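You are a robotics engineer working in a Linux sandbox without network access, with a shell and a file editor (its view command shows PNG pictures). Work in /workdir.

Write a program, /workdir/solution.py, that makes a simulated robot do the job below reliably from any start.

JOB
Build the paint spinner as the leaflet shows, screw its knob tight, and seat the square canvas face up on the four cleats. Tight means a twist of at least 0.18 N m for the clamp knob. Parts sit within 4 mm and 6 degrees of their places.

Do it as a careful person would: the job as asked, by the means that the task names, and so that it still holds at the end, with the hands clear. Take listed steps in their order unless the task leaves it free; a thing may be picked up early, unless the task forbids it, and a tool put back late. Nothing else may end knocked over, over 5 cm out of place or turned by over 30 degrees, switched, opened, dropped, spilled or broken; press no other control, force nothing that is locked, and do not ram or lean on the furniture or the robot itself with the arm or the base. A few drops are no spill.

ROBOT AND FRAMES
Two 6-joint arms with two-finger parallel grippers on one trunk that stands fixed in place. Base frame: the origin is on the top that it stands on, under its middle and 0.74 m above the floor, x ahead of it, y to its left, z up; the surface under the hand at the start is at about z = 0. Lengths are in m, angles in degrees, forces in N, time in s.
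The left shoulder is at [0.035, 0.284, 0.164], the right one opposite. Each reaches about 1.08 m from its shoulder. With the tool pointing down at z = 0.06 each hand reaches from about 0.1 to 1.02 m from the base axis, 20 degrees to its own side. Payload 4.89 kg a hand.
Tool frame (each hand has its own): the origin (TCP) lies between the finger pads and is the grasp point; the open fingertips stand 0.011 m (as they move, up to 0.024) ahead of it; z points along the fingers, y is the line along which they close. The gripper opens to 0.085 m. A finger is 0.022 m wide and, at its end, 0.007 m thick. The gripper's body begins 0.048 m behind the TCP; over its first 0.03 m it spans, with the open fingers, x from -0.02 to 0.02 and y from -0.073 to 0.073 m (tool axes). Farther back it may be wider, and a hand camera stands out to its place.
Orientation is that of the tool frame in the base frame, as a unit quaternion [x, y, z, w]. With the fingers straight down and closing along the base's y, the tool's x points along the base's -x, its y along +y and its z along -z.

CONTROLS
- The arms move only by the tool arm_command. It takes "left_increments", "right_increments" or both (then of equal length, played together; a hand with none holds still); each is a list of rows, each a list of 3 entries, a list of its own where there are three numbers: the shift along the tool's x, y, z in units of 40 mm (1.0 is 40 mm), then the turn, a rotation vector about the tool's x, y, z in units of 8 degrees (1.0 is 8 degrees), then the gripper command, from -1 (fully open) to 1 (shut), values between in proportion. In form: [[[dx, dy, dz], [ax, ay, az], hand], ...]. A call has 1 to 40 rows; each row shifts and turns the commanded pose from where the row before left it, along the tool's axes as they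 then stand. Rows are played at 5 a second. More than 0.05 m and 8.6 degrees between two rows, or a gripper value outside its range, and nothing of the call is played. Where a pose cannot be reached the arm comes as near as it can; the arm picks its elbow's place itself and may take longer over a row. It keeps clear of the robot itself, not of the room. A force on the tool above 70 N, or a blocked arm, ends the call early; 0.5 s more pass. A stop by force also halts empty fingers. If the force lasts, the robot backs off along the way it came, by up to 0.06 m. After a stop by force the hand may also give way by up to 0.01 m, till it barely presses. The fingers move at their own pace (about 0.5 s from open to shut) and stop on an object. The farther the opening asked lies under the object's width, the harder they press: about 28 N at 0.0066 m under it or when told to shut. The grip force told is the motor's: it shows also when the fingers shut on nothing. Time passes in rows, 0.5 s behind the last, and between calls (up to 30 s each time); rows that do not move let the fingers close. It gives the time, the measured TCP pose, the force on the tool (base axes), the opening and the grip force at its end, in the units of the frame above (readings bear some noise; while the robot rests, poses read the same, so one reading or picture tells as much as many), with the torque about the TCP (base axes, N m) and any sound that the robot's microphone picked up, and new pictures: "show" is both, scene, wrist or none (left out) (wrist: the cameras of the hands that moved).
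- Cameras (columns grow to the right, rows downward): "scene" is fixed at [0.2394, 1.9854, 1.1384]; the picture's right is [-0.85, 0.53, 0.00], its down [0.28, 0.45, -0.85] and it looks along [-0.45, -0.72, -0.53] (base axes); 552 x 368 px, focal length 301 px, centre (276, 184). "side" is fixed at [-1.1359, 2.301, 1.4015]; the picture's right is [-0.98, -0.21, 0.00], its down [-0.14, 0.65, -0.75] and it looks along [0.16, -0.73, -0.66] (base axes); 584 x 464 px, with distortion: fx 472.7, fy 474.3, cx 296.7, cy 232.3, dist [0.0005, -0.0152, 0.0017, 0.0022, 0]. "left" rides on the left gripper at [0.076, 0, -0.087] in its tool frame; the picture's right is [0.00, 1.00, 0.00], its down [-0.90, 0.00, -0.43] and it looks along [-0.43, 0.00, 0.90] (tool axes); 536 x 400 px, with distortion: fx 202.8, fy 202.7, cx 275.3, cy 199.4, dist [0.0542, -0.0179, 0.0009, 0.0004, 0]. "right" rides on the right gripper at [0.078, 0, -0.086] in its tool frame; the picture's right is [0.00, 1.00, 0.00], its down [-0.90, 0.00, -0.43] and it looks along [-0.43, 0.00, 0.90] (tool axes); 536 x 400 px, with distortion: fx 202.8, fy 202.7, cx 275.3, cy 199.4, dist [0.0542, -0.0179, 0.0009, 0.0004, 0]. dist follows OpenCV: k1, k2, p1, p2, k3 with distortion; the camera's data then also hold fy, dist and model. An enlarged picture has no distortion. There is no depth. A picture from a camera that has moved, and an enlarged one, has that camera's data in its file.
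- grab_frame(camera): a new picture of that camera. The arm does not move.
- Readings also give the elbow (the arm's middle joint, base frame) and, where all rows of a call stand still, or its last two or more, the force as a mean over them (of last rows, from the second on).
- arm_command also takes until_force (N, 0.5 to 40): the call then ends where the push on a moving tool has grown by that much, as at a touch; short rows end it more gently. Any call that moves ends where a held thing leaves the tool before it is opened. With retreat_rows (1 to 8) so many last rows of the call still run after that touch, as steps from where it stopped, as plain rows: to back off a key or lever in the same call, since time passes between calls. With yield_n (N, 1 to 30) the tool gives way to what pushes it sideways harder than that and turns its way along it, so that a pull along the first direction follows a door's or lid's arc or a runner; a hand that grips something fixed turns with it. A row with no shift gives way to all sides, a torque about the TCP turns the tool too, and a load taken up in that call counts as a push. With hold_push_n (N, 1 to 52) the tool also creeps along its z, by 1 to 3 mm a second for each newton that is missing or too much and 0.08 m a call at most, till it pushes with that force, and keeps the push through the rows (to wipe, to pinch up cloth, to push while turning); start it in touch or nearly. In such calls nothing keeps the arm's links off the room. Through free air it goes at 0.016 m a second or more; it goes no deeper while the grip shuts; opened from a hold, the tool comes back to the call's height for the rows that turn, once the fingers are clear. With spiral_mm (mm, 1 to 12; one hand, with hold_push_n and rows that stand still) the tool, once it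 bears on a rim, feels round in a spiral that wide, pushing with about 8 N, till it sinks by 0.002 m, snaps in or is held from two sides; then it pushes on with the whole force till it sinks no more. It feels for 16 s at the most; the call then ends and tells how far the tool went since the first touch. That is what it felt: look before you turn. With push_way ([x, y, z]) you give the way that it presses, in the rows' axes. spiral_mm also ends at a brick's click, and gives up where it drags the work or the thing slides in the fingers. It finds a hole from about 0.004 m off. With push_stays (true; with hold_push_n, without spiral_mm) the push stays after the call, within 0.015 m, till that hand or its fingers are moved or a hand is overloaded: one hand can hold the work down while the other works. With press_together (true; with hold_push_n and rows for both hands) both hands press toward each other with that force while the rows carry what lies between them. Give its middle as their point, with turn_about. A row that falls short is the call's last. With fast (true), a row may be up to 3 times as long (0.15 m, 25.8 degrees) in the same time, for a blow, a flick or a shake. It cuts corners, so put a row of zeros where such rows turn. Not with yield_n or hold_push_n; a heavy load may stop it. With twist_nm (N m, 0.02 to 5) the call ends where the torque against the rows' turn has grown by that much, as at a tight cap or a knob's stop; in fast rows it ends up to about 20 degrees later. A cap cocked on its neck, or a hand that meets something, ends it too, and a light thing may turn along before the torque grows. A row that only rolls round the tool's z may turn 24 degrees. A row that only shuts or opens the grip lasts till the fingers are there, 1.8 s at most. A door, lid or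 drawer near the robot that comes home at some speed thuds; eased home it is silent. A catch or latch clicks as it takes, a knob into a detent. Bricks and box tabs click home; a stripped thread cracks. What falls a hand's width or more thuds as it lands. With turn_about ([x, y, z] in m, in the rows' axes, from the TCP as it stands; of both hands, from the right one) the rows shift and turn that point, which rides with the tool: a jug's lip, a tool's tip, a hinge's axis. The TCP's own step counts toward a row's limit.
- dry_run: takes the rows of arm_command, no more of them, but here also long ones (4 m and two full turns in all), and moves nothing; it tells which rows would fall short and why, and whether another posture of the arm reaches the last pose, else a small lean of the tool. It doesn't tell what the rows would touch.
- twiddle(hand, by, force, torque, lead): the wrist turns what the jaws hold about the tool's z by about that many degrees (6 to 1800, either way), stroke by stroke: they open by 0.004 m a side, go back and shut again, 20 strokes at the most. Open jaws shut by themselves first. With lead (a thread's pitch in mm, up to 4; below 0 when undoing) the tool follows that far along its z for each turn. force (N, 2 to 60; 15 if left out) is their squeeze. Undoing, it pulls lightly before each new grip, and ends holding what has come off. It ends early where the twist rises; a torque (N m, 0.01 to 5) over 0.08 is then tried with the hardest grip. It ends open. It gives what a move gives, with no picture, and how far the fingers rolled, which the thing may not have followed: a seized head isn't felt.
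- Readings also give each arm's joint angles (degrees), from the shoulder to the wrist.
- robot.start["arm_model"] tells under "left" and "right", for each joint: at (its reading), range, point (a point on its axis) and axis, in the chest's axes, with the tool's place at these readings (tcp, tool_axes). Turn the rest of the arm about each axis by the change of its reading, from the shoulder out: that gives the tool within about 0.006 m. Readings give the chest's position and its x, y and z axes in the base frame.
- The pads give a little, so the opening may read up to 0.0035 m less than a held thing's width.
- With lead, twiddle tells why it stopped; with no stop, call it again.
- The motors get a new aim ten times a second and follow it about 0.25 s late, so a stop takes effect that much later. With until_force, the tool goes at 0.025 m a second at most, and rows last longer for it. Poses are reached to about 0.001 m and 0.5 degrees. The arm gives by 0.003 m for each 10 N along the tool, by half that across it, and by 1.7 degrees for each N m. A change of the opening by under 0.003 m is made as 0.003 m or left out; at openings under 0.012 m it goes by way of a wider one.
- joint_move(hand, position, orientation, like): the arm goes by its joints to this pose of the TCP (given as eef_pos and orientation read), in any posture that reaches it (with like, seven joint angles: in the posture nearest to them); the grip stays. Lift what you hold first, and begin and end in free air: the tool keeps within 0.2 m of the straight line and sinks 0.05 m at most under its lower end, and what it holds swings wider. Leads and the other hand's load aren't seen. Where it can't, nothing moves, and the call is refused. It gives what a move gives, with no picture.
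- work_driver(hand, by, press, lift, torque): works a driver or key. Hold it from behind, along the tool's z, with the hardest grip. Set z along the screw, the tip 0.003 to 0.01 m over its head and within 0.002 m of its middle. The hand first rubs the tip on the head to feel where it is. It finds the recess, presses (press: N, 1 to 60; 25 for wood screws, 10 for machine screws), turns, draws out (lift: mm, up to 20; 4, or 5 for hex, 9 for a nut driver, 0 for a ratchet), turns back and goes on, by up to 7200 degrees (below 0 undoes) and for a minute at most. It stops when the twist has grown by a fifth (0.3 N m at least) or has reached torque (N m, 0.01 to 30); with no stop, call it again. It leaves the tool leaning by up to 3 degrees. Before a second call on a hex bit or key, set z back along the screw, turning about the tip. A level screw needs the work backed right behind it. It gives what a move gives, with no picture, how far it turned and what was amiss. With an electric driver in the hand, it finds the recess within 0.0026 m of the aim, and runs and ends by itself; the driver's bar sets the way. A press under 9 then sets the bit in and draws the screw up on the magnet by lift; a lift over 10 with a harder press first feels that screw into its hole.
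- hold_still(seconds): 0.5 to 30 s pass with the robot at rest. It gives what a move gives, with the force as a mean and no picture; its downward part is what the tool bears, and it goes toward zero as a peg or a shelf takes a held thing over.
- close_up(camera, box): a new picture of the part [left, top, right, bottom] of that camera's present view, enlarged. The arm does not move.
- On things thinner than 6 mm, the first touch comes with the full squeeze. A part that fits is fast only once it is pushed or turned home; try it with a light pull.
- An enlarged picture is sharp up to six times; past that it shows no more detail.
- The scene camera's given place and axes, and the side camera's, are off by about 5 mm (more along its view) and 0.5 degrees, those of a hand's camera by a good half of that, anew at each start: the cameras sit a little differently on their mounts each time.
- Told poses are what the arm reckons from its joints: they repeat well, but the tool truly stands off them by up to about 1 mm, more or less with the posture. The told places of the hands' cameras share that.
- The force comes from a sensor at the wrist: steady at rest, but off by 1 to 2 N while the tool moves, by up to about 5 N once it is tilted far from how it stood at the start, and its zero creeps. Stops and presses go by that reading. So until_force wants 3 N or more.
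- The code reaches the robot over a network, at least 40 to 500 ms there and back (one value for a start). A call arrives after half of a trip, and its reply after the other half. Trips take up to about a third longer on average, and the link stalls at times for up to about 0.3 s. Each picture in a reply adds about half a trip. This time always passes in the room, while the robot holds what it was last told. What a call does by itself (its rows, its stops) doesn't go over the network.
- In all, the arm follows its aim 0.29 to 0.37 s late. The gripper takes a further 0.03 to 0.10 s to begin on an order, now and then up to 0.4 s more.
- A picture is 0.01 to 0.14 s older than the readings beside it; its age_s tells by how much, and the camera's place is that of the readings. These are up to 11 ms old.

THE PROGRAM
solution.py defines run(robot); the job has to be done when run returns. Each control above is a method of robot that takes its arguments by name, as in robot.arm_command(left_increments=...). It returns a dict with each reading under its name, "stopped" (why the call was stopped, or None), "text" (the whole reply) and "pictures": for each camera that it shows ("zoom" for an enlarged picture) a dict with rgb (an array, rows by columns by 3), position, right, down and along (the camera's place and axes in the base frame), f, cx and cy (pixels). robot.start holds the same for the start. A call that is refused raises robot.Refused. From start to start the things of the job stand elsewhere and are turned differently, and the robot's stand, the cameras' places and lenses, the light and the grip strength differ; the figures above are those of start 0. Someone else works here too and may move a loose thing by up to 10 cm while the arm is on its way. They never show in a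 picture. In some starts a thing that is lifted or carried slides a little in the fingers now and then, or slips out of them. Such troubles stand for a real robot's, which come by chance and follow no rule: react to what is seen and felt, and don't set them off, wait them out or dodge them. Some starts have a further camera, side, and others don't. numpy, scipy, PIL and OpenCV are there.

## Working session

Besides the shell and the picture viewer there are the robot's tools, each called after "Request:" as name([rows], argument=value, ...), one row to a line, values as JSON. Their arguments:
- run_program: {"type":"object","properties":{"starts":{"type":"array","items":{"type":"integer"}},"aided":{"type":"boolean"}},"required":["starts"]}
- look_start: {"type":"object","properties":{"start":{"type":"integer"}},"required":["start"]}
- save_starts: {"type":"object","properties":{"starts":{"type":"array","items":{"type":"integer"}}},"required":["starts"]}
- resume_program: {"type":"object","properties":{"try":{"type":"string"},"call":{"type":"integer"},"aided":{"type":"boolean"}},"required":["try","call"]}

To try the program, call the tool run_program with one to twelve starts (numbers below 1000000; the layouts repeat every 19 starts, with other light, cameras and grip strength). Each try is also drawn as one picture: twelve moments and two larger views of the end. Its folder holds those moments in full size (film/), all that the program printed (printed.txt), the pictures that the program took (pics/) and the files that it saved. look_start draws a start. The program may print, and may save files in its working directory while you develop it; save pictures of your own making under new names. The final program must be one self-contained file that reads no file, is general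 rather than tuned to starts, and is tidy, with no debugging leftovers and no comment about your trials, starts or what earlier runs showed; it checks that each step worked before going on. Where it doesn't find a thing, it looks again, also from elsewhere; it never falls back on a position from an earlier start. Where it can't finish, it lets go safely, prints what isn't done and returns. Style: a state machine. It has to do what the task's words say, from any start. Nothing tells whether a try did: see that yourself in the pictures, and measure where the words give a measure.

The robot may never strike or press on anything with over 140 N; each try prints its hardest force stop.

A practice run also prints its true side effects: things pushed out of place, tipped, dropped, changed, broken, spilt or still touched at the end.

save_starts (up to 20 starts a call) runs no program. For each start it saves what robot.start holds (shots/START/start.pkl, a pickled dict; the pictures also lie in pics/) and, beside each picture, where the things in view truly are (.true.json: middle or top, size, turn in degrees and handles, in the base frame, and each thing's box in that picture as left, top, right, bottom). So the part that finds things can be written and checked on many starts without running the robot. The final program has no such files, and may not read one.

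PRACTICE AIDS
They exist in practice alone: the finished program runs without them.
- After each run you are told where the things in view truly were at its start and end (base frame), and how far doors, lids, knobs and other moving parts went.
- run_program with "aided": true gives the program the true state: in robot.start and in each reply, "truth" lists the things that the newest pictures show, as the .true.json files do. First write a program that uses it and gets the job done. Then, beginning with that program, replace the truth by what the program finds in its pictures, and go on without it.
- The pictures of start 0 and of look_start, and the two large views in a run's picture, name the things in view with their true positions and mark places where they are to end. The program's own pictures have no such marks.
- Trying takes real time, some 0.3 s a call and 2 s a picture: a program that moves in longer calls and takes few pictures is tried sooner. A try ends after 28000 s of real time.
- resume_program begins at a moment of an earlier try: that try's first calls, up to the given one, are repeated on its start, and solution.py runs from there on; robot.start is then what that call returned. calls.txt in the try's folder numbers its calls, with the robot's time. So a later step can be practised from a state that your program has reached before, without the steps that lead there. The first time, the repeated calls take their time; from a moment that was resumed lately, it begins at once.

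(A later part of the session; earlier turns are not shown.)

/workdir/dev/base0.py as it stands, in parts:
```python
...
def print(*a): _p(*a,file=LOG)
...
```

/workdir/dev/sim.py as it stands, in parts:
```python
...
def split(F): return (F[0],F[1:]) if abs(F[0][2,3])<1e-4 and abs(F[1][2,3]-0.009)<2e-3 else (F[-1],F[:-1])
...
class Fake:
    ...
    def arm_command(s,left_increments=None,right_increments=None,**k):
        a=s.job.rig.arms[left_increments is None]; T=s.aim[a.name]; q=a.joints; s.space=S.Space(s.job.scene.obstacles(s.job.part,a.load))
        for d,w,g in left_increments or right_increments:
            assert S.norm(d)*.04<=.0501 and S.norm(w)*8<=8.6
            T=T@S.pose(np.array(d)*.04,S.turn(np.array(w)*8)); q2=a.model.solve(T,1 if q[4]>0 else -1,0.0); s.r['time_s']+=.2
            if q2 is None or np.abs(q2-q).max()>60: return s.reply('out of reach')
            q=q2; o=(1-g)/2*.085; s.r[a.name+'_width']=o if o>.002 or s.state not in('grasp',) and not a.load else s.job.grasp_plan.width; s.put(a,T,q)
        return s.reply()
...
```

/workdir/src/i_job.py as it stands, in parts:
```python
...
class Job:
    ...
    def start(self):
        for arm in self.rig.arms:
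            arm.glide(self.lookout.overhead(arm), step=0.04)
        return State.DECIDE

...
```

Request:
resume_program(try="042_start19", call=388, aided=true)

```text
start 19: the program ran to its end; ended at 894 s after 2 calls; force stops 0; side effects: none; picture: runs/050_start19/film.png
truly, at the start (base frame, m): spinner foot middle [0.404, -0.049, 0.037], turned 136.0 degrees; thrust bearing middle [0.301, 0.145, 0.014], turned 17.0 degrees; spinner hub middle [0.239, 0.3, 0.039], turned 38.0 degrees; lower arm middle [0.484, 0.207, 0.015], turned -96.0 degrees; upper arm middle [0.405, 0.23, 0.015], turned -90.0 degrees; brass washer middle [0.245, -0.215, 0.019], turned -90.0 degrees; canvas cleat middle [0.491, -0.198, 0.033], turned 113.0 degrees; canvas cleat middle [0.381, -0.429, 0.033], turned 124.0 degrees; canvas cleat middle [0.302, -0.416, 0.021], turned 157.0 degrees; canvas cleat middle [0.387, -0.306, 0.033], turned -112.0 degrees; square canvas middle [0.44, -0.285, 0.085], turned -90.0 degrees; spinner leaflet middle [0.63, -0.035, 0.133], turned -90.0 degrees; spinner board middle [0.355, -0.035, 0.017], turned -90.0 degrees
truly, at the end (base frame, m): spinner foot middle [0.404, -0.049, 0.037], turned 136.0 degrees; thrust bearing middle [0.404, -0.05, 0.038], turned 26.0 degrees; spinner hub middle [0.404, -0.049, 0.073], turned 56.0 degrees; lower arm middle [0.404, -0.049, 0.081], turned -33.0 degrees; upper arm middle [0.404, -0.048, 0.081], turned -124.0 degrees; brass washer middle [0.404, -0.049, 0.089], turned -41.0 degrees; canvas cleat middle [0.472, -0.174, 0.021], turned -178.0 degrees; canvas cleat middle [0.346, -0.011, 0.1], turned -107.0 degrees; canvas cleat middle [0.387, -0.082, 0.099], turned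 -60.0 degrees; square canvas middle [0.404, -0.007, 0.12], turned 40.0 degrees; clamp knob middle [0.404, -0.048, 0.099], turned -44.0 degrees; spinner board middle [0.355, -0.035, 0.017], turned -90.0 degrees; spinner leaflet middle [0.63, -0.035, 0.133], turned -90.0 degrees
894.1 [0.378, 0.0259, 0.1261] 0.03 [0.4, -1.8, 2.0] ['heard: thud']
[(' cleat', [0.472, -0.174, 0.021], 80), (' cleat', [0.346, -0.011, 0.1], 1), (' cleat', [0.387, -0.082, 0.099], 80), (' cleat', [0.443, 0.009, 0.1], 1), ('canvas', [0.404, -0.007, 0.12], 2)]
```

```bash
cd /workdir && cat > solution.py <<'E'
import numpy as np
from scipy.spatial.transform import Rotation
def run(robot):
    def T():
        r = robot.grab_frame(camera='left')
        print([(t['name'][-6:],t['centre'],t['tilt']) for t in r['truth'] if 'canvas' in t['name']])
    R=Rotation.from_quat(robot.start['right_orientation']).as_matrix()
    d=(R.T@np.array([0,0,-0.001])/0.04).tolist(); Z=[0,0,0]
    for k in range(5):
        r = robot.arm_command(right_increments=[[d,Z,1]]+[[Z,Z,1]]*4)
        print(r['time_s'], r['right_eef_pos'], r['right_width'], r['right_mean force'], r['right_ft_torque'])
    r = robot.arm_command(right_increments=[[[0,0,0],[0,0,0],1-2*0.030/0.085]])
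    print(r['time_s'], r['right_eef_pos'], r['right_width'], r['right_contact_force'], r['right_ft_torque'], [x for x in r['text'].split('\n') if not x.startswith(('left','right','chest','time_s'))])
    T()
E
```

```text
(no output)
```

Request:
resume_program(try="042_start19", call=388, aided=true)

```text
start 19: the program ran to its end; ended at 903 s after 7 calls; force stops 0; side effects: none; picture: runs/051_start19/film.png
truly, at the start (base frame, m): spinner foot middle [0.404, -0.049, 0.037], turned 136.0 degrees; thrust bearing middle [0.301, 0.145, 0.014], turned 17.0 degrees; spinner hub middle [0.239, 0.3, 0.039], turned 38.0 degrees; lower arm middle [0.484, 0.207, 0.015], turned -96.0 degrees; upper arm middle [0.405, 0.23, 0.015], turned -90.0 degrees; brass washer middle [0.245, -0.215, 0.019], turned -90.0 degrees; canvas cleat middle [0.491, -0.198, 0.033], turned 113.0 degrees; canvas cleat middle [0.381, -0.429, 0.033], turned 124.0 degrees; canvas cleat middle [0.302, -0.416, 0.021], turned 157.0 degrees; canvas cleat middle [0.387, -0.306, 0.033], turned -112.0 degrees; square canvas middle [0.44, -0.285, 0.085], turned -90.0 degrees; spinner leaflet middle [0.63, -0.035, 0.133], turned -90.0 degrees; spinner board middle [0.355, -0.035, 0.017], turned -90.0 degrees
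truly, at the end (base frame, m): spinner foot middle [0.404, -0.049, 0.037], turned 136.0 degrees; thrust bearing middle [0.404, -0.05, 0.038], turned 26.0 degrees; spinner hub middle [0.404, -0.05, 0.073], turned 62.0 degrees; lower arm middle [0.404, -0.049, 0.081], turned -27.0 degrees; upper arm middle [0.404, -0.049, 0.081], turned -118.0 degrees; brass washer middle [0.404, -0.05, 0.089], turned -34.0 degrees; canvas cleat middle [0.466, -0.081, 0.1], turned 177.0 degrees; canvas cleat middle [0.342, -0.018, 0.1], turned -114.0 degrees; canvas cleat middle [0.372, -0.11, 0.1], turned -71.0 degrees; canvas cleat middle [0.436, 0.011, 0.1], turned -110.0 degrees; square canvas middle [0.404, -0.05, 0.122], turned 18.0 degrees; clamp knob middle [0.404, -0.05, 0.099], turned -38.0 degrees; spinner board middle [0.355, -0.035, 0.017], turned -90.0 degrees; spinner leaflet middle [0.63, -0.035, 0.133], turned -90.0 degrees
893.8 [0.378, 0.026, 0.125] 0.0168 [0.16, -2.2, 1.13] [0.35, 0.16, 0.13]
895.5 [0.3779, 0.0261, 0.1237] 0.0168 [0.3, -1.92, 0.98] [0.3, 0.15, 0.13]
897.2 [0.3781, 0.0259, 0.1227] 0.0168 [0.25, -1.86, 0.8] [0.28, 0.16, 0.12]
898.9 [0.378, 0.0262, 0.122] 0.0168 [-0.03, -1.29, 3.72] [0.16, 0.1, 0.16]
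900.7 [0.3779, 0.0263, 0.1218] 0.0168 [0.0, -1.03, 5.68] [0.07, 0.07, 0.16]
902.6 [0.3779, 0.0264, 0.1217] 0.03 [0.1, -1.9, 1.7] [0.21, 0.13, 0.14] []
[(' cleat', [0.466, -0.081, 0.1], 0), (' cleat', [0.342, -0.018, 0.1], 0), (' cleat', [0.372, -0.11, 0.1], 0), (' cleat', [0.436, 0.011, 0.1], 0), ('canvas', [0.404, -0.05, 0.122], 0)]
```

```bash
cd /workdir && sed -i 's/for k in range(5)/for k in range(1)/; s/\[\[d,Z,1\]\]+\[\[Z,Z,1\]\]\*4/[[Z,Z,1]]*5/' solution.py
```

```text
(no output)
```

Request:
resume_program(try="042_start19", call=388, aided=true)

```text
start 19: the program ran to its end; ended at 895 s after 3 calls; force stops 0; side effects: none; picture: runs/052_start19/film.png
truly, at the start (base frame, m): spinner foot middle [0.404, -0.049, 0.037], turned 136.0 degrees; thrust bearing middle [0.301, 0.145, 0.014], turned 17.0 degrees; spinner hub middle [0.239, 0.3, 0.039], turned 38.0 degrees; lower arm middle [0.484, 0.207, 0.015], turned -96.0 degrees; upper arm middle [0.405, 0.23, 0.015], turned -90.0 degrees; brass washer middle [0.245, -0.215, 0.019], turned -90.0 degrees; canvas cleat middle [0.491, -0.198, 0.033], turned 113.0 degrees; canvas cleat middle [0.381, -0.429, 0.033], turned 124.0 degrees; canvas cleat middle [0.302, -0.416, 0.021], turned 157.0 degrees; canvas cleat middle [0.387, -0.306, 0.033], turned -112.0 degrees; square canvas middle [0.44, -0.285, 0.085], turned -90.0 degrees; spinner leaflet middle [0.63, -0.035, 0.133], turned -90.0 degrees; spinner board middle [0.355, -0.035, 0.017], turned -90.0 degrees
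truly, at the end (base frame, m): spinner foot middle [0.404, -0.049, 0.037], turned 136.0 degrees; thrust bearing middle [0.404, -0.05, 0.038], turned 26.0 degrees; spinner hub middle [0.404, -0.049, 0.073], turned 62.0 degrees; lower arm middle [0.404, -0.049, 0.081], turned -27.0 degrees; upper arm middle [0.404, -0.049, 0.081], turned -118.0 degrees; brass washer middle [0.404, -0.049, 0.089], turned -34.0 degrees; canvas cleat middle [0.466, -0.08, 0.1], turned 177.0 degrees; canvas cleat middle [0.342, -0.018, 0.1], turned -114.0 degrees; canvas cleat middle [0.372, -0.11, 0.1], turned -71.0 degrees; canvas cleat middle [0.436, 0.012, 0.1], turned -110.0 degrees; square canvas middle [0.404, -0.049, 0.122], turned 18.0 degrees; clamp knob middle [0.404, -0.049, 0.099], turned -38.0 degrees; spinner board middle [0.355, -0.035, 0.017], turned -90.0 degrees; spinner leaflet middle [0.63, -0.035, 0.133], turned -90.0 degrees
893.8 [0.3785, 0.0266, 0.1261] 0.0168 [0.06, -2.07, 0.98] [0.32, 0.16, 0.13]
894.9 [0.378, 0.0258, 0.1262] 0.03 [0.2, -1.9, 1.9] [0.23, 0.14, 0.13] []
[(' cleat', [0.466, -0.08, 0.1], 0), (' cleat', [0.342, -0.018, 0.1], 0), (' cleat', [0.372, -0.11, 0.1], 0), (' cleat', [0.436, 0.012, 0.1], 0), ('canvas', [0.404, -0.049, 0.122], 0)]
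```

```bash
cd /workdir && cat > solution.py <<'E'
import numpy as np
from scipy.spatial.transform import Rotation
def run(robot):
    R=Rotation.from_quat(robot.start['right_orientation']).as_matrix()
    d=(R.T@np.array([0,0,-0.001])/0.04).tolist(); Z=[0,0,0]
    r = robot.arm_command(right_increments=[[Z,Z,1]]*7+[[Z,Z,1-2*0.030/0.085]])
    print(r['time_s'], r['right_eef_pos'], r['right_width'], r['right_contact_force'], r['right_ft_torque'], [x for x in r['text'].split('\n') if not x.startswith(('left','right','chest','time_s'))])
    r = robot.grab_frame(camera='left')
    print([(t['name'][-6:],t['centre'],t['tilt']) for t in r['truth'] if 'canvas' in t['name']])
E
```

```text
(no output)
```

Request:
resume_program(try="042_start19", call=388, aided=true)

```text
start 19: the program ran to its end; ended at 895 s after 2 calls; force stops 0; side effects: none; picture: runs/053_start19/film.png
truly, at the start (base frame, m): spinner foot middle [0.404, -0.049, 0.037], turned 136.0 degrees; thrust bearing middle [0.301, 0.145, 0.014], turned 17.0 degrees; spinner hub middle [0.239, 0.3, 0.039], turned 38.0 degrees; lower arm middle [0.484, 0.207, 0.015], turned -96.0 degrees; upper arm middle [0.405, 0.23, 0.015], turned -90.0 degrees; brass washer middle [0.245, -0.215, 0.019], turned -90.0 degrees; canvas cleat middle [0.491, -0.198, 0.033], turned 113.0 degrees; canvas cleat middle [0.381, -0.429, 0.033], turned 124.0 degrees; canvas cleat middle [0.302, -0.416, 0.021], turned 157.0 degrees; canvas cleat middle [0.387, -0.306, 0.033], turned -112.0 degrees; square canvas middle [0.44, -0.285, 0.085], turned -90.0 degrees; spinner leaflet middle [0.63, -0.035, 0.133], turned -90.0 degrees; spinner board middle [0.355, -0.035, 0.017], turned -90.0 degrees
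truly, at the end (base frame, m): spinner foot middle [0.404, -0.049, 0.037], turned 136.0 degrees; thrust bearing middle [0.404, -0.05, 0.038], turned 26.0 degrees; spinner hub middle [0.404, -0.049, 0.073], turned 62.0 degrees; lower arm middle [0.404, -0.049, 0.081], turned -26.0 degrees; upper arm middle [0.404, -0.049, 0.081], turned -118.0 degrees; brass washer middle [0.404, -0.049, 0.089], turned -34.0 degrees; canvas cleat middle [0.466, -0.081, 0.1], turned 177.0 degrees; canvas cleat middle [0.342, -0.018, 0.1], turned -114.0 degrees; canvas cleat middle [0.372, -0.11, 0.1], turned -70.0 degrees; canvas cleat middle [0.436, 0.012, 0.1], turned -111.0 degrees; square canvas middle [0.404, -0.05, 0.122], turned 18.0 degrees; clamp knob middle [0.404, -0.049, 0.099], turned -37.0 degrees; spinner board middle [0.355, -0.035, 0.017], turned -90.0 degrees; spinner leaflet middle [0.63, -0.035, 0.133], turned -90.0 degrees
894.6 [0.378, 0.0259, 0.1261] 0.03 [0.1, -2.1, 2.0] [0.26, 0.14, 0.16] []
[(' cleat', [0.466, -0.081, 0.1], 0), (' cleat', [0.342, -0.018, 0.1], 0), (' cleat', [0.372, -0.11, 0.1], 0), (' cleat', [0.436, 0.012, 0.1], 0), ('canvas', [0.404, -0.05, 0.122], 0)]
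```

```bash
cd /workdir; sed -n '/CHECK canvas #390/,$p' runs/042_start19/log.txt | grep -v feel | cut -c1-230 | head -70
```

```text
CHECK canvas #390 t895 cpu48
    is_seated v101 sh 0.47 False canvas [409.6 -45.7 122.1] t2 y-168 | err [-8.4 -1.7 -4.9] t6 y13.0 
TROUBLE check the canvas does not sit in its place
RECOVER canvas #391 t895 cpu48
AUDIT canvas #391 t895 cpu48
    is_seated v102 sh 0.54 False canvas [413.6 -43.7 149.3] t1 y-166 | err [-4.4  0.3 22.3] t6 y13.0 
    locate v103 sh 0.67 EXC hub [402.6 -47.5  72.7] t0 y54 | err [-1.4  1.5 -0.3] t0 y53.0 
TROUBLE audit the spinner has moved or turned
RECOVER canvas #395 t909 cpu50
AUDIT canvas #395 t909 cpu50
    is_seated v104 sh 0.45 False canvas None 
    locate v105 sh 0.11 EXC hub [402.6 -47.5  72.7] t0 y54 | err [-1.4  1.5 -0.3] t0 y53.0 
TROUBLE audit the spinner is not where it was
RECOVER canvas #398 t913 cpu53
SURVEY canvas #398 t913 cpu53
TROUBLE survey the canvas was not found
RECOVER canvas #443 t986 cpu55
AUDIT canvas #443 t986 cpu55
    is_seated v124 sh 0.55 False canvas [424.2 -43.  124. ] t1 y103 | err [ 6.2  1.  -3. ] t6 y13.0 
    locate v125 sh 0.48  hub [402.6 -48.6  72.7] t0 y54 | err [-1.4  0.4 -0.3] t0 y53.0 
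    under v126-129 missing 2
UNCOVER cleat #453 t1004 cpu56
  #456 joint_m right {'hand': 'right'} [0.3383, -0.0186, 0.3812] F [0.1, -4.1, 0.5] w 0.0273  
GRASP cleat #457 t1014 cpu56
  #461 arm_com right {'until_force': 5} [0.3456, -0.0615, 0.1242] F [0.9, -2.5, 1.5] w 0.0273  
TROUBLE grasp the fingers did not close on the canvas as they should
RECOVER cleat #464 t1024 cpu56
AUDIT cleat #464 t1024 cpu56
  #466 joint_m right {'hand': 'right'} [0.07, 0.109, 0.3497] F [-1.1, -3.3, -0.8] w 0.0269  
    is_seated v130 sh 0.13 False canvas None 
    locate v131 sh 0.43  hub [406.1 -47.5  72.7] t0 y49 | err [ 1.1  1.5 -0.3] t3 y48.0 
    is_seated v132 sh 0.00 False cleat None 
    is_seated v133 sh 0.83 True cleat [360.6 -98.4 103.3] t3 y-131 | err [ 0.6  0.6 -0.7] t3 y-61.0 
    is_seated v134 sh 0.05 False cleat None 
    is_seated v135 sh 0.03 False cleat None 
SURVEY cleat #473 t1036 cpu59
     [('cleat', ([364, 101, 20], 80)), ('cleat', None), ('cleat', None), ('canvas', None)]
AUDIT cleat #518 t1111 cpu61
    is_seated v154 sh 0.15 False canvas None 
    locate v155 sh 0.51  hub [406.1 -47.3  72.7] t0 y49 | err [ 1.1  1.7 -0.3] t3 y48.0 
    is_seated v156 sh 0.00 False cleat None 
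    is_seated v157 sh 0.85 True cleat [360.9 -98.2 103.7] t1 y-131 | err [ 0.9  0.8 -0.3] t3 y-61.0 
    is_seated v158 sh 0.04 False cleat None 
    is_seated v159 sh 0.00 False cleat None 
PLAN cleat #525 t1115 cpu62
    plan left  cost 2.6+3.2 lean 30/50 w 27 [ 20.  21. 113. 105.  77.  22.] [ 28.  19. 139. 207.  80.  -9.]
APPROACH cleat #525 t1115 cpu62
    inspect v160 sh 0.75 True cleat [363.2  98.7  20.5] t78 y7 | err [-0.8 -1.3 -0.5] t80 y-79.0 
GRASP cleat #528 t1122 cpu62
  #530 arm_com left {'until_force': 5} [0.3823, 0.1011, 0.0522] F [-1.1, -0.3, 0.1] w 0.0456 TOUCH 
TROUBLE grasp the fingers met something on their way to the cleat
RECOVER cleat #531 t1127 cpu62
PLAN cleat #531 t1127 cpu62
    plan right  cost 2.4+3.4 lean 28/50 w 27 [39. 37. 86. 99. 75. 31.] [ 54.  27. 103. 124. 140.  98.]
APPROACH cleat #531 t1127 cpu63
    inspect v161 sh 0.77 True cleat [363.7  99.7  20.3] t78 y7 | err [-0.3 -0.3 -0.7] t80 y-80.0 
GRASP cleat #535 t1136 cpu63
  #539 arm_com right {'until_force': 5} [0.3832, 0.1008, 0.0526] F [-0.8, -1.2, 0.0] w 0.0447 TOUCH 
TROUBLE grasp the fingers met something on their way to the cleat
RECOVER cleat #540 t1145 cpu63
PLAN cleat #540 t1145 cpu63
    plan right  cost 3.1+3.2 lean 28/50 w 27 [  39.   37.   86.   99.   75. -149.] [42. 39. 72. 61. 95. -4.]
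APPROACH cleat #540 t1145 cpu63
    inspect v162 sh 0.76 True cleat [363.3 100.1  20.4] t81 y8 | err [-0.7  0.1 -0.6] t80 y-80.0 
GRASP cleat #543 t1154 cpu64
  #545 arm_com right {'until_force': 5} [0.3837, 0.1022, 0.0527] F [-1.0, -0.9, -0.5] w 0.0447 TOUCH 
TROUBLE grasp the fingers met something on their way to the cleat
RECOVER cleat #546 t1159 cpu64
PLAN cleat #546 t1159 cpu64
    plan left  cost 3.7+3.3 lean 30/50 w 27 [  20.   21.  112.  105.   77. -158.] [35. 47. 57. 54. 95. -4.]
```

```bash
cd /workdir && cat src/f_scene.py src/h_pilot.py
```

```text
# ------------------------------------------------------------------------------------ finding things

RINGS, ARMS = (BEARING, WASHER, KNOB), (LOWER_ARM, UPPER_ARM)
LIKELY = 0.38                       # the least merit of a sighting


def level_grid(xs, ys, cell, z):
    x, y = np.meshgrid(np.arange(*xs, cell), np.arange(*ys, cell))
    return np.dstack([x, y, np.full_like(x, z)])


def ring_hints(view):
    """Places where a disc of about the size of the bearing, washer and knob has a hole."""
    cell, height = 1.25 * MM, 0.018
    rows, columns = view.rgb.shape[:2]
    seen = view.on_level([(0, 0), (columns, 0), (0, rows), (columns, rows)], height)
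    low, high = np.maximum(seen.min(0), view.eye - 0.4), np.minimum(seen.max(0), view.eye + 0.4)
    grid = level_grid((low[0], high[0]), (low[1], high[1]), cell, height)
    level = cv2.remap(view.rgb, np.float32(view.project(grid)), None, cv2.INTER_LINEAR, borderMode=cv2.BORDER_REPLICATE)
    runs = edge_directions(*contrast(level, 1.0))
    u, v = np.meshgrid(*[np.arange(-18, 19)] * 2)
    score = 1.0
    for radius, spread in ((16.3, 1.8), (5.5, 2.2)):
        band = np.exp(-((np.hypot(u, v) * cell / MM - radius) / spread) ** 2)
        kernel = band / band.sum() * np.exp(2j * np.arctan2(v, u))
        match = cv2.filter2D(runs[..., 0], -1, kernel.real) + cv2.filter2D(runs[..., 1], -1, kernel.imag)
        score = score * np.maximum(match, 0) ** (2 / 3 if radius > 10 else 1 / 3)
    peaks = (score == cv2.dilate(score, np.ones((21, 21)))) & (score > 0.2)
    return [(place, 0.0) for place in grid[peaks][np.argsort(-score[peaks])[:6]]]


def blob_hints(view, shape, mask):
    """Places and headings of the patches of a mask that are big enough to be this shape."""
    count, labels, stats, _ = cv2.connectedComponentsWithStats(cv2.morphologyEx(mask, cv2.MORPH_OPEN, np.ones((3, 3))))
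    hints = []
    for label in np.flatnonzero(stats[1:, cv2.CC_STAT_AREA] > 60) + 1:
        places = view.on_level(np.argwhere(labels == label)[:, ::-1], 0.03 if shape.height > 0.03 else 0.018)
        area = len(places) * view.pixel_size(places.mean(0)) ** 2
        if 0.2 < area / min(4 * shape.radius * shape.height, 2.5 * shape.radius ** 2):
            middle, sides, angle = cv2.minAreaRect(np.float32(places[:, :2]))
            hints.append((np.r_[middle, places[0, 2]], angle + 90 * (sides[0] < sides[1])))
    return hints


def bright_strips(view):
    """A mask of what is white, narrow, and brighter than what lies beside it."""
    blue = cv2.GaussianBlur(np.float32(view.rgb[..., 2]), (0, 0), 1)
    size = int(0.045 / view.pixel_size(view.on_level(view.centre, 0)))
    strips = (blue > 1.17 * cv2.morphologyEx(blue, cv2.MORPH_OPEN, np.ones((size, size)))) & (view.hsv[..., 2] > 0.6)
    return strips * view.mask("white")


def ways_to_lie(shape, yaw, uneven):
    """Lists of the orientations in which a part can rest, the likeliest list first."""
    def around(tilt, spins=(0,), step=10):
        return [turn((0, 0, a)) @ turn((0, tilt, 0)) @ turn((0, 0, b)) for a in range(0, 360, step) for b in spins]

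    def along(*rolls):
        return [turn((0, 0, yaw + d)) @ turn((roll, 0, 0)) for roll in rolls for d in np.arange(-3, 3.1, 0.75)]

    standing = [turn((0, 0, a)) for a in np.arange(0, shape.symmetry or 1, 7.5)]
    if shape is CLEAT:
        return [standing + around(80)] + [around(62) + around(98)] * uneven
    if shape is HUB:
        return [standing, around(60, (0, 30, 60)), around(90, (0, 30, 60)) + around(140, (0, 45))]
    if shape in ARMS:
        return [along(0), along(-90, 90)]
    if shape is CANVAS:
        return [along(90)]
    return [standing] + [around(16, step=45) + around(27, step=30)] * (uneven and shape is not FOOT)


class Scene:
    """What is known of the things on the table."""

    def __init__(self):
        self.board, self.leaflets, self.room = (Thing(shape) for shape in (BOARD, LEAFLETS, ROOM))
        self.mast = Thing(MAST, np.eye(4))
        self.parts = [Thing(shape) for shape in (FOOT, BEARING, HUB, LOWER_ARM, UPPER_ARM, WASHER, KNOB,
                                                 CLEAT, CLEAT, CLEAT, CLEAT, CANVAS)]
        self.foot, self.bearing, self.hub, self.lower, self.upper, self.washer, self.knob = self.parts[:7]
        self.cleats, self.canvas = self.parts[7:11], self.parts[11]
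        self.spinner = None         # under the middle of the foot, with x along the lower arm
        self.lost = False           # whether the spinner has to be looked for anew
        self.parks = {}             # for each arm, the postures in which it can wait
        self.seats = {self.foot: np.eye(4)}     # the parts that are built in, with their poses in the spinner

    @property
    def top(self):
        """The middle of the spinner at the height of its cleats."""
        return self.spinner[:3, 3] + 0.1 * UP

    @property
    def covered(self):
        """Whether the canvas is over the spinner."""
        return self.canvas.pose is not None and norm((self.canvas.pose - self.spinner)[:2, 3]) < 0.035

    def find_board(self, views):
        grid = level_grid((0.0, 0.8), (-0.8, 0.8), 2.5 * MM, BOARD_SIZE[2])
        wood = np.uint8(sum(sample(view.mask("wood"), view.project(grid)) for view in views) > 0)
        wood = cv2.morphologyEx(cv2.morphologyEx(wood, cv2.MORPH_CLOSE, np.ones((3, 3))), cv2.MORPH_OPEN, np.ones((9, 9)))
        best = (0, None)
        for yaw in np.arange(-20, 20.1, 1.0):
            outline = apply(upright((0, 0, 0), yaw), BOARD.solids[0].corners)[:, :2] / (2.5 * MM) + 200
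            kernel = cv2.fillConvexPoly(np.zeros((401, 401), np.float32), cv2.convexHull(np.int32(outline.round())), 1)
            cover = cv2.filter2D(np.float32(wood), -1, kernel / kernel.sum(), borderType=cv2.BORDER_CONSTANT)
            if cover.max() > best[0]:
                best = cover.max(), upright(grid[cover > cover.max() - 0.002].mean(0) * (1, 1, 0), yaw)
        if best[0] < 0.6:
            raise Trouble("the board was not found")
        fit = Fit(views, BOARD, best[1], (0.02, 0.02, 0, 0, 0, 3), reach=12 * MM)
        self.board.pose = self.leaflets.pose = fit.pose
        self.room.pose = upright(fit.pose[:3, 3])

    def off_board(self, points):
        """How far each point lies outside the board's outline; it is negative inside."""
        return (np.abs(apply(inverse(self.board.pose), points)[..., :2]) - BOARD_SIZE[:2] / 2).max(-1)

    def off_foot(self, points):
        """How far each point lies outside the foot's rim; it is negative inside."""
        middle = (np.inf, 0) if self.foot.pose is None else self.foot.pose[:2, 3]
        return np.linalg.norm(points[..., :2] - middle, axis=-1) - 0.0675

    def resting(self, shape, rotation, middle):
        """The pose of a part with its middle over this point, let down onto the table, the board or the foot."""
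        place = pose(middle - rotation @ shape.middle, rotation)
        corners = apply(place, shape.corners)
        ground = BOARD_SIZE[2] * (self.off_board(corners) < 0)
        if shape is not FOOT:
            ground += np.interp(self.off_foot(corners), (-0.0375, 0), (0.019, 0.007), right=0)
        if shape is WASHER and norm((apply(self.board.pose, WASHER_STAND) - middle)[:2]) < 0.012:
            ground = WASHER_STAND[2]
        return shifted(place, UP * (ground - corners[:, 2]).max())

    def open_to_view(self, view, point, screens):
        """Whether the point lies over the table, well within the view, and behind nothing."""
        return (view.inside(view.project(point), 12) and self.room.distance([point - 0.06 * UP])[0] < 0
                and not any(screen.hides([point], view.eye, -2 * MM)[0] for screen in screens)
                and not self.leaflets.hides([view.on_level(view.project(point), 0.0)], view.eye)[0])

    def examine(self, view, shape, place, yaw, reach, screens=()):
        """How well the shape, resting near this place, explains the view, and its pose there."""
        best, doubt = (0.0, None), 0.55 if shape in ARMS else 0.92
        uneven = bool(abs(self.off_board(place)) < 0.022 or self.off_foot(place) < 0.02)
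        for rank, rotations in enumerate(ways_to_lie(shape, yaw, uneven)):
            if best[0] > (0.9 if shape in RINGS else 0.62):
                break
            guesses = []
            for rotation in rotations:
                height = apply(self.resting(shape, rotation, place), shape.middle)[2]
                guesses.append(self.resting(shape, rotation, view.on_level(view.project(place), height)))
            for guess in search(view, shape, guesses, reach, screens, keep=3):
                loose = 1.0 if tilt_of(guess) > 1 and shape is not CANVAS else 0.1
                fit = Fit([view], shape, guess, (0.003, 0.003, 0.002 * loose, 4 * loose, 4 * loose, 6), screens)
                best = max(best, (doubt ** rank * merit(view, shape, fit, screens), fit.pose), key=lambda pair: pair[0])
        return best

    def sightings(self, view, shape):
        """The merits and poses of whatever looks like this shape in a wide view."""
        if shape in RINGS:
            hints = view.rings
        else:
            hints = blob_hints(view, shape, bright_strips(view) if shape is LOWER_ARM else view.mask(shape.colour))
        screens = [part for part in self.known() if part is self.canvas or part in self.seats]
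        reach = 0.006 if shape in RINGS else 0.6 * shape.radius
        found = [self.examine(view, shape, place, yaw, reach, screens) for place, yaw in hints
                 if self.open_to_view(view, place, screens)]
        return [sighting for sighting in found if sighting[0] > LIKELY]

    def find_canvas(self, views):
        guess = self.board.pose @ RACK
        best = (LIKELY, None)
        for view in views:
            if view.inside(view.project(apply(guess, CANVAS.middle))):
                fit = Fit([view], CANVAS, search(view, CANVAS, [guess], 0.04)[0], (0.003, 0.003, 0.001, 1, 2, 2))
                best = max(best, (merit(view, CANVAS, fit), fit.pose), key=lambda pair: pair[0])
        self.canvas.pose = best[1]

    def find(self, views, wanted):
        """Gives the wanted parts the poses at which the views show them best, or None."""
        for part in wanted:
            part.pose = None
        if self.canvas in wanted:
            self.find_canvas(views)
        ranked = []
        for shape in {part.shape for part in wanted} - {CANVAS}:
            found = [(value, Thing(shape, place)) for view in views for value, place in self.sightings(view, shape)]
            for value, thing in found:
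                agreeing = [v for v, other in found if other is not thing and norm(other.middle - thing.middle) < 0.012]
                ranked.append((value + 0.5 * max(agreeing + [0.7 * value]), thing))
        for value, thing in sorted(ranked, key=lambda pair: -pair[0]):
            taken = any(part.distance([thing.middle])[0] < 0.004 for part in self.known() + [Thing(BUSHES, self.board.pose)])
            waiting = [part for part in wanted if part.shape is thing.shape and part.pose is None]
            if waiting and not taken and (thing.shape not in RINGS or value > 0.9):
                waiting[0].pose = thing.pose

    def take_stock(self, views, held):
        """Looks for the spinner, if it is lost, and for all loose parts; tells whether all were found."""
        if self.lost:
            for part in self.seats:
                part.pose = None
            self.find(views, [self.foot])
            self.lost = self.foot.pose is None
            if not self.lost:
                self.spinner = upright(self.foot.pose[:3, 3], yaw_of(self.spinner))
            self.place_spinner(self.spinner)
        self.find(views, [part for part in self.parts if part not in self.seats and part not in held])
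        return len(self.known()) == len(self.parts) and not self.lost

    def spare_places(self, part, attitude):
        """Poses in which the part, in this attitude, can be laid down in the freest place on the board."""
        spots = apply(self.board.pose, level_grid((-0.09, 0.06), (-0.3, 0.31), 0.02, 0.03).reshape(-1, 3))
        pegs = [apply(self.board.pose, solid.corners) for solid in BOARD.solids[1:]]
        others = np.vstack(pegs + [apply(thing.pose, thing.shape.skin) for thing in self.known(part)])[:, :2]
        room = np.minimum(cdist(spots[:, :2], others).min(1), 0.12)
        spot = spots[np.argmax(room - 0.1 * np.hypot(spots[:, 0] - 0.33, spots[:, 1]))]
        places = [self.resting(part.shape, turn((0, 0, yaw)) @ attitude, spot) for yaw in range(0, 360, 20)]
        return [place for place in places if cdist(apply(place, part.shape.skin)[:, :2], others).min() > 0.01]

    def known(self, *but):
        return [part for part in self.parts if part.pose is not None and part not in but]

    def obstacles(self, *but):
        fixtures = (self.room, self.mast, self.board, self.leaflets)
        return [thing for thing in fixtures if thing.pose is not None] + self.known(*but)

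    def freest_yaw(self):
        """How to turn the cross so that it hangs least over the parts that are still to be fetched."""
        def crowding(yaw, parts):
            ends = np.array([self.spinner[:3, 3] + r * heading(yaw) for r in (-0.12, -0.08, 0.08, 0.12)])
            return sum(np.exp(-cdist(ends[:, :2], apply(part.pose, part.shape.skin)[:, :2]).min() / 0.025) for part in parts)

        earlier = (self.hub, self.lower, *self.seats)
        return min(range(0, 180, 5), key=lambda yaw: abs(wrap(yaw - 45, 90)) / 2000 + crowding(yaw, self.known(*earlier))
                   + crowding(yaw + 90, self.known(self.upper, *earlier)))

    def build_in(self, part, seat):
        self.seats[part], part.pose = seat, self.spinner @ seat

    def place_spinner(self, place):
        self.spinner = place
        for part, seat in self.seats.items():
            part.pose = place @ seat


# --------------------------------------------------------------------------------- moving and looking

class Pilot:
    """Brings the arms from place to place without touching anything."""

    def __init__(self, scene):
        self.scene = scene

    def choose_parks(self, arms):
        space = Space([self.scene.room, self.scene.mast, self.scene.leaflets])
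        for arm in arms:
            self.scene.parks[arm] = [park for park in (Posture(arm, q) for q in PARKS)
                                     if park.is_clear(space) and space.gap(park.hand[:, :3], park.hand[:, 3]) > 0.02]

    @staticmethod
    def follow(routes):
        """Moves along the routes in turn; tells whether there were any."""
        for route in routes or ():
            for singular, steps in itertools.groupby(zip(route, route[1:]), lambda step: min(abs(p.q[4]) for p in step) < 10):
                postures = [posture for _, posture in steps]
                if singular:
                    postures[-1].arm.swing_to(postures[-1].tool, postures[-1].q)
                else:
                    postures[-1].arm.glide(*[posture.tool for posture in postures], step=0.045)
        return bool(routes)

    def routes(self, start, waiting, goal, then=(), make_room=True):
        """The route on which the other arm makes room and the route to the goal, or None."""
        router, other_router = Router(self.scene, goal.arm), Router(self.scene, goal.arm.other)
        parks = (park for park in [waiting] + self.scene.parks.get(goal.arm.other, []) * make_room
                 if all(router.has_room(posture, park) for posture in (goal, *then))
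                 and (park is waiting or other_router.has_room(park, start)))
        for park in itertools.islice(parks, 5):
            way = router.route(start, goal, park)
            aside = way and ([park] if park is waiting else other_router.route(waiting, park, start))
            if aside:
                return [aside, way]
        return None

    def go(self, goal, then=(), make_room=True):
        """Moves an arm to a posture, with room for those in `then`; tells whether there was a way."""
        return self.follow(self.routes(Posture.of(goal.arm), Posture.of(goal.arm.other), goal, then, make_room))

    def routes_for_both(self, *goals):
        """The routes on which both arms get to their postures, in whichever order there is a way, or None."""
        for first, second in itertools.permutations(goals):
            routes = self.routes(Posture.of(first.arm), Posture.of(second.arm), first)
            more = routes and self.routes(routes[0][-1], first, second, make_room=False)
            if more:
                return routes + more
        return None

    def park(self, arm):
        return any(self.go(park, make_room=False) for park in self.scene.parks.get(arm, []))

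    def make_way(self, arm, spheres, margin=0.0):
        """Takes this arm and its load away from these spheres; tells whether they are clear of them."""
        def gap(posture):
            return sphere_gap(np.vstack([posture.spheres, router.load_spheres(posture)]), spheres) - margin

        router, here, other = Router(self.scene, arm), Posture.of(arm), Posture.of(arm.other)
        if gap(here) > 0:
            return True
        nearby = [here.shifted(0.2 * heading(azimuth) + 0.03 * UP) for azimuth in range(0, 360, 30) if arm.load]
        places = [place for place in nearby if place and min(router.slacks(place, other)) > 0]
        places += sorted(self.scene.parks[arm], key=gap, reverse=True)[:6]
        return any(self.go(place, make_room=False) for place in places if gap(place) > 0)

    def take_post(self, post):
        """Goes to where an empty hand has a free view of the spinner; tells whether it got there."""
        return not post.arm.load and self.go(post) and self.make_way(post.arm.other, post.sight(self.scene.top, 0.08))

    def travel(self, goal, *then):
        if not (self.go(goal, then) or self.park(goal.arm) and self.go(goal, then)):
            raise Trouble(f"there is no free way for the {goal.arm.name} arm")

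    def visit(self, arm, tool):
        """Goes to a place to look from, if there is room for it."""
        posture = Router(self.scene, arm).viewpoint(tool)
        return bool(posture) and self.go(posture)


LOOKOUTS = ((0.47, 0.33, -12), (0.34, 0.33, -30), (0.27, 0.08, -25), (0.45, 0.08, -12))     # x, y, pitch
FURTHER_LOOKOUTS = ((0.52, 0.2, 5), (0.5, 0.5, 0), (0.36, 0.52, -15), (0.25, 0.2, -15), (0.52, -0.03, 5))
SPINDLE_VIEWS = ((0, (70, 0, 200)), (-100, (50, 70, 170)), (-100, (10, 0, 120)),    # yaw, the tip in the tool frame
                 (0, (20, 0, 60)), (100, (10, 0, 120)), (100, (50, -70, 170)))
CLEAT_PATCH = np.array([(9, y, z) for y in (-4, 0, 4) for z in (13.5, 15.5, 17.5)]) * MM      # low on its body


class Lookout:
    """Keeps the scene up to date with the hand cameras."""

    def __init__(self, rig, scene, pilot):
        self.arms, self.scene, self.pilot = rig.arms, scene, pilot

    @staticmethod
    def overhead(arm):
        return pose((0.42, 0.38 * arm.model.side, 0.36), tool_down())

    def sweep(self, lookouts, height=0.34):
        """Wide views of the table from these places, and from their mirror images."""
        views = []
        for arm in self.arms:
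            if not arm.load:
                arm.jaws(FULL_OPENING)
            for x, y, pitch in lookouts:
                if self.pilot.visit(arm, pose((x, y * arm.model.side, height), tool_down(0, pitch))):
                    views.append(arm.camera.look_wide())
            self.pilot.visit(arm, self.overhead(arm))
        return views

    def calibrate(self, arm):
        """Finds how the camera truly sits, by looking at the spindle's tip from several sides."""
        foot, camera, seen = self.scene.foot, arm.camera, []
        tip = apply(foot.pose, SPINDLE_TIP.middle)
        for yaw, offset in SPINDLE_VIEWS:
            rotation = tool_down(yaw - 45 * arm.model.side)
            if self.pilot.visit(arm, pose(tip - rotation @ offset * MM, rotation)):
                view = camera.look_at(tip, 0.015)
                guess = search(view, SPINDLE_TIP, search(view, FOOT, [foot.pose], 0.018), 0.004)[0]
                fit = Fit([view], SPINDLE_TIP, guess, (0.003, 0.003, 0.003, 0, 0, 0))
                if fit.share > 0.25:
                    seen.append((view, view.project(apply(fit.pose, SPINDLE_TIP.middle))))
        height = apply(self.scene.resting(FOOT, np.eye(3), foot.middle), SPINDLE_TIP.middle)[2]

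        def misses(x):
            camera.correction = pose(x[3:6], turn(x[6:]))
            errors = [(view.project(x[:3]) - pixel) * view.pixel_size(x[:3]) / (0.12 * MM) for view, pixel in seen]
            return np.r_[np.ravel(errors), x[3:6] / (3 * MM), x[6:] / 0.25, (x[2] - height) / (0.3 * MM)]

        best = least_squares(misses, np.r_[tip, np.zeros(6)], x_scale=[MM] * 6 + [0.1] * 3).x
        if np.abs(misses(best)).max() > 6 or len(seen) < 4:
            camera.correction, foot.pose = np.eye(4), None
            raise Trouble(f"the {arm.name} camera's views of the spindle disagree")
        self.scene.place_spinner(pose(best[:3] - SPINDLE_TIP.middle))

    def inspect(self, arm, part):
        """Takes a close look at a loose part; where it is not found there, a wide one."""
        scene, before = self.scene, part.pose
        view = arm.camera.look_at(part.corners, 0.012)
        value, place = scene.examine(view, part.shape, part.middle, yaw_of(before), 0.01, scene.known(part))
        if value > (0.5 if tilt_of(before) < 45 else LIKELY):
            part.pose = most_like(part.shape, place, before)
            return True
        scene.find([arm.camera.look_wide()], [part])
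        return False

    @staticmethod
    def gauge(arm, watcher):
        """Measures how the held part lies between the fingers, with the camera of the watching hand."""
        part, tool, own = arm.load, arm.tool, watcher is arm
        near = part.corners.clip(tool[:3, 3] - 0.09, tool[:3, 3] + 0.09) if own else part.corners
        screens = [fingers_at(tool, arm.width), Thing(WRIST, tool)] * (not own)
        pads = tool @ pose((0, 0, 0.015))
        slid = [pads @ pose(slide * MM * UP, turn((0, angle, 0))) @ inverse(pads) @ part.pose
                for slide in (0, 7, 14, 21) for angle in range(-32, 33, 4)]
        best = view = None
        for margin, reach, guesses in ((0.006, 0, [part.pose]), (0, 0.008, [part.pose]), (0.025, 0.02, slid)):
            view = watcher.camera.look_at(near, margin + 0.009 * (not own)) if margin else view
            for guess in search(view, part.shape, guesses, reach, screens, keep=3, level=not own) if reach else guesses:
                fit = Fit([view], part.shape, guess, (0.002, 0.001, 0.002, 1, 3, 1), screens, axes=tool[:3, :3])
                best = fit if best is None or fit.share > best.share + 0.05 else best
            if reach and best.share > 0.55:
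                break
        if best.share < 0.35:
            raise Trouble(f"the {part.name} does not lie in the fingers as it should")
        part.pose, arm.grip = best.pose, inverse(tool) @ best.pose

    def peek(self, arm, group, radius):
        """A view of the spinner's middle, from a little aside if the hand or its load would hide the group."""
        def shown(tool):
            eye = apply(tool, arm.camera.mount[:3, 3])
            outline = group.outline(apply(inverse(spinner), eye))[0]
            outline = apply(spinner, outline[np.hypot(*outline.T[:2]) < radius + MM])
            screens = fingers_at(tool, arm.width), Thing(arm.load.shape, tool @ arm.grip)
            return 1 - np.any([screen.hides(outline, eye) for screen in screens], axis=0).mean()

        spinner, here = self.scene.spinner, arm.aim
        ring = apply(spinner, [radius * heading(azimuth) + (group.middle[2] + z) * UP
                               for azimuth in range(0, 360, 45) for z in (-0.005, 0.025)])
        if arm.load and shown(here) < 0.33:
            asides = [shifted(here, 0.07 * heading(azimuth)) for azimuth in range(0, 360, 45)]
            if any(self.pilot.visit(arm, aside) for aside in sorted(asides, key=shown)[:3:-1]):
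                view = arm.camera.look_at(ring, 0.003)
                arm.glide(here)
                return view
        return arm.camera.look_at(ring, 0.003)

    def locate(self, arm, *screens):
        """Measures where the spinner stands and how it is turned; it is trouble if it has moved far."""
        scene = self.scene
        parts = [part for part in scene.seats if part not in (scene.foot, scene.bearing)] or list(scene.seats)
        group = Group([Thing(part.shape, scene.seats[part]) for part in parts])
        view = self.peek(arm, group, 0.12 if scene.covered else 0.03 if arm.load and scene.lower not in parts else 0.08)
        screens = scene.known(*parts) + list(screens)

        def fit_within(reach, yaws):
            guesses = [scene.spinner @ upright((0, 0, 0), yaw) for yaw in (yaws if scene.hub in parts else [0])]
            guess = search(view, group, guesses, reach, screens)[0]
            return Fit([view], group, guess, (0.003, 0.003, 0, 0, 0, 3 * (scene.hub in parts)), screens)

        near = far = fit_within(0.006, range(-6, 7, 2))
        if near.share < 0.45:
            far = fit_within(0.03, range(0, 360, 3))
        scene.lost = max(near.share, far.share) < 0.3
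        if scene.lost:
            raise Trouble("the spinner is not where it was")
        if far.share > near.share + 0.1:
            scene.place_spinner(far.pose)
            raise Trouble("the spinner has moved or turned")
        scene.place_spinner(near.pose)

    def overlook(self, posts):
        """Gives the arm that has taken the first of these posts that can be taken."""
        for post in posts:
            if self.pilot.take_post(post):
                return post.arm
        raise Trouble("no hand finds a place from which to overlook the spinner")

    def missing_cleats(self):
        """The cleats that were built in but do not show in low views under the canvas."""
        scene, missing = self.scene, []
        unseen = [cleat for cleat in scene.cleats if cleat in scene.seats]
        for post in Planner(scene, None).viewpoints(UNDERLOOKS):
            patches = {cleat: apply(upright(cleat.pose[:3, 3], azimuth_of(post.eye - cleat.middle)), CLEAT_PATCH)
                       for cleat in unseen}
            shown = [cleat for cleat in unseen if not any(thing.hides(patches[cleat], post.eye, 1.5 * MM).any()
                                                          for thing in scene.known(cleat) + [scene.mast])]
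            if shown and self.pilot.take_post(post):
                for cleat in shown:
                    view = post.arm.camera.look_at(patches[cleat], 0.03)
                    unseen.remove(cleat)
                    if sample(view.mask("red"), view.project(patches[cleat])[None]).mean() < 0.3:
                        missing.append(cleat)
        return missing

    def find_hole(self, arm, goal):
        """The goal of a cleat, moved to just where its hole shows."""
        place = upright(np.r_[goal[:2, 3], self.scene.lower.pose[2, 3]])
        view = arm.camera.look_at(apply(place, HOLE.middle), 0.012)
        fit = Fit([view], HOLE, search(view, HOLE, [place], 0.004, [arm.load])[0], (0.002, 0.002, 0, 0, 0, 0), [arm.load])
        return shifted(goal, fit.pose[:3, 3] - place[:3, 3]) if fit.share > 0.4 else goal

    def is_seated(self, arm, part, seat):
        """Whether the part shows down on its seat; its pose becomes the one at which it shows, or None."""
        shape, screens = part.shape, self.scene.known(part)
        guess = place = self.scene.spinner @ seat
        view = arm.camera.look_at(apply(place, shape.corners.clip(-0.08, 0.08)), 0.012)
        play = 0.002 if shape is CANVAS else 0.0005
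        if shape is CANVAS:
            guess = search(view, shape, [place @ upright((0, 0, 0), yaw) for yaw in range(-45, 45)], 0.02, screens)[0]
        fits = [Fit([view], shape, shifted(guess, rise * MM * UP), (play, play, 0.002, 1, 1, 2), screens)
                for rise in (0, *range(-9 if shape is KNOB else 3, 30, 3))]
        fit = max(fits, key=lambda fit: fit.share + 0.08 * (fit is fits[0]))
        part.pose = fit.pose if fit.share > 0.45 else None
        miss = apply(fit.pose, shape.middle) - apply(place, shape.middle)
        return fit.share > 0.45 and norm(miss[:2]) < 0.005 and miss[2] < 0.0045 and tilt_of(fit.pose) < 5
```

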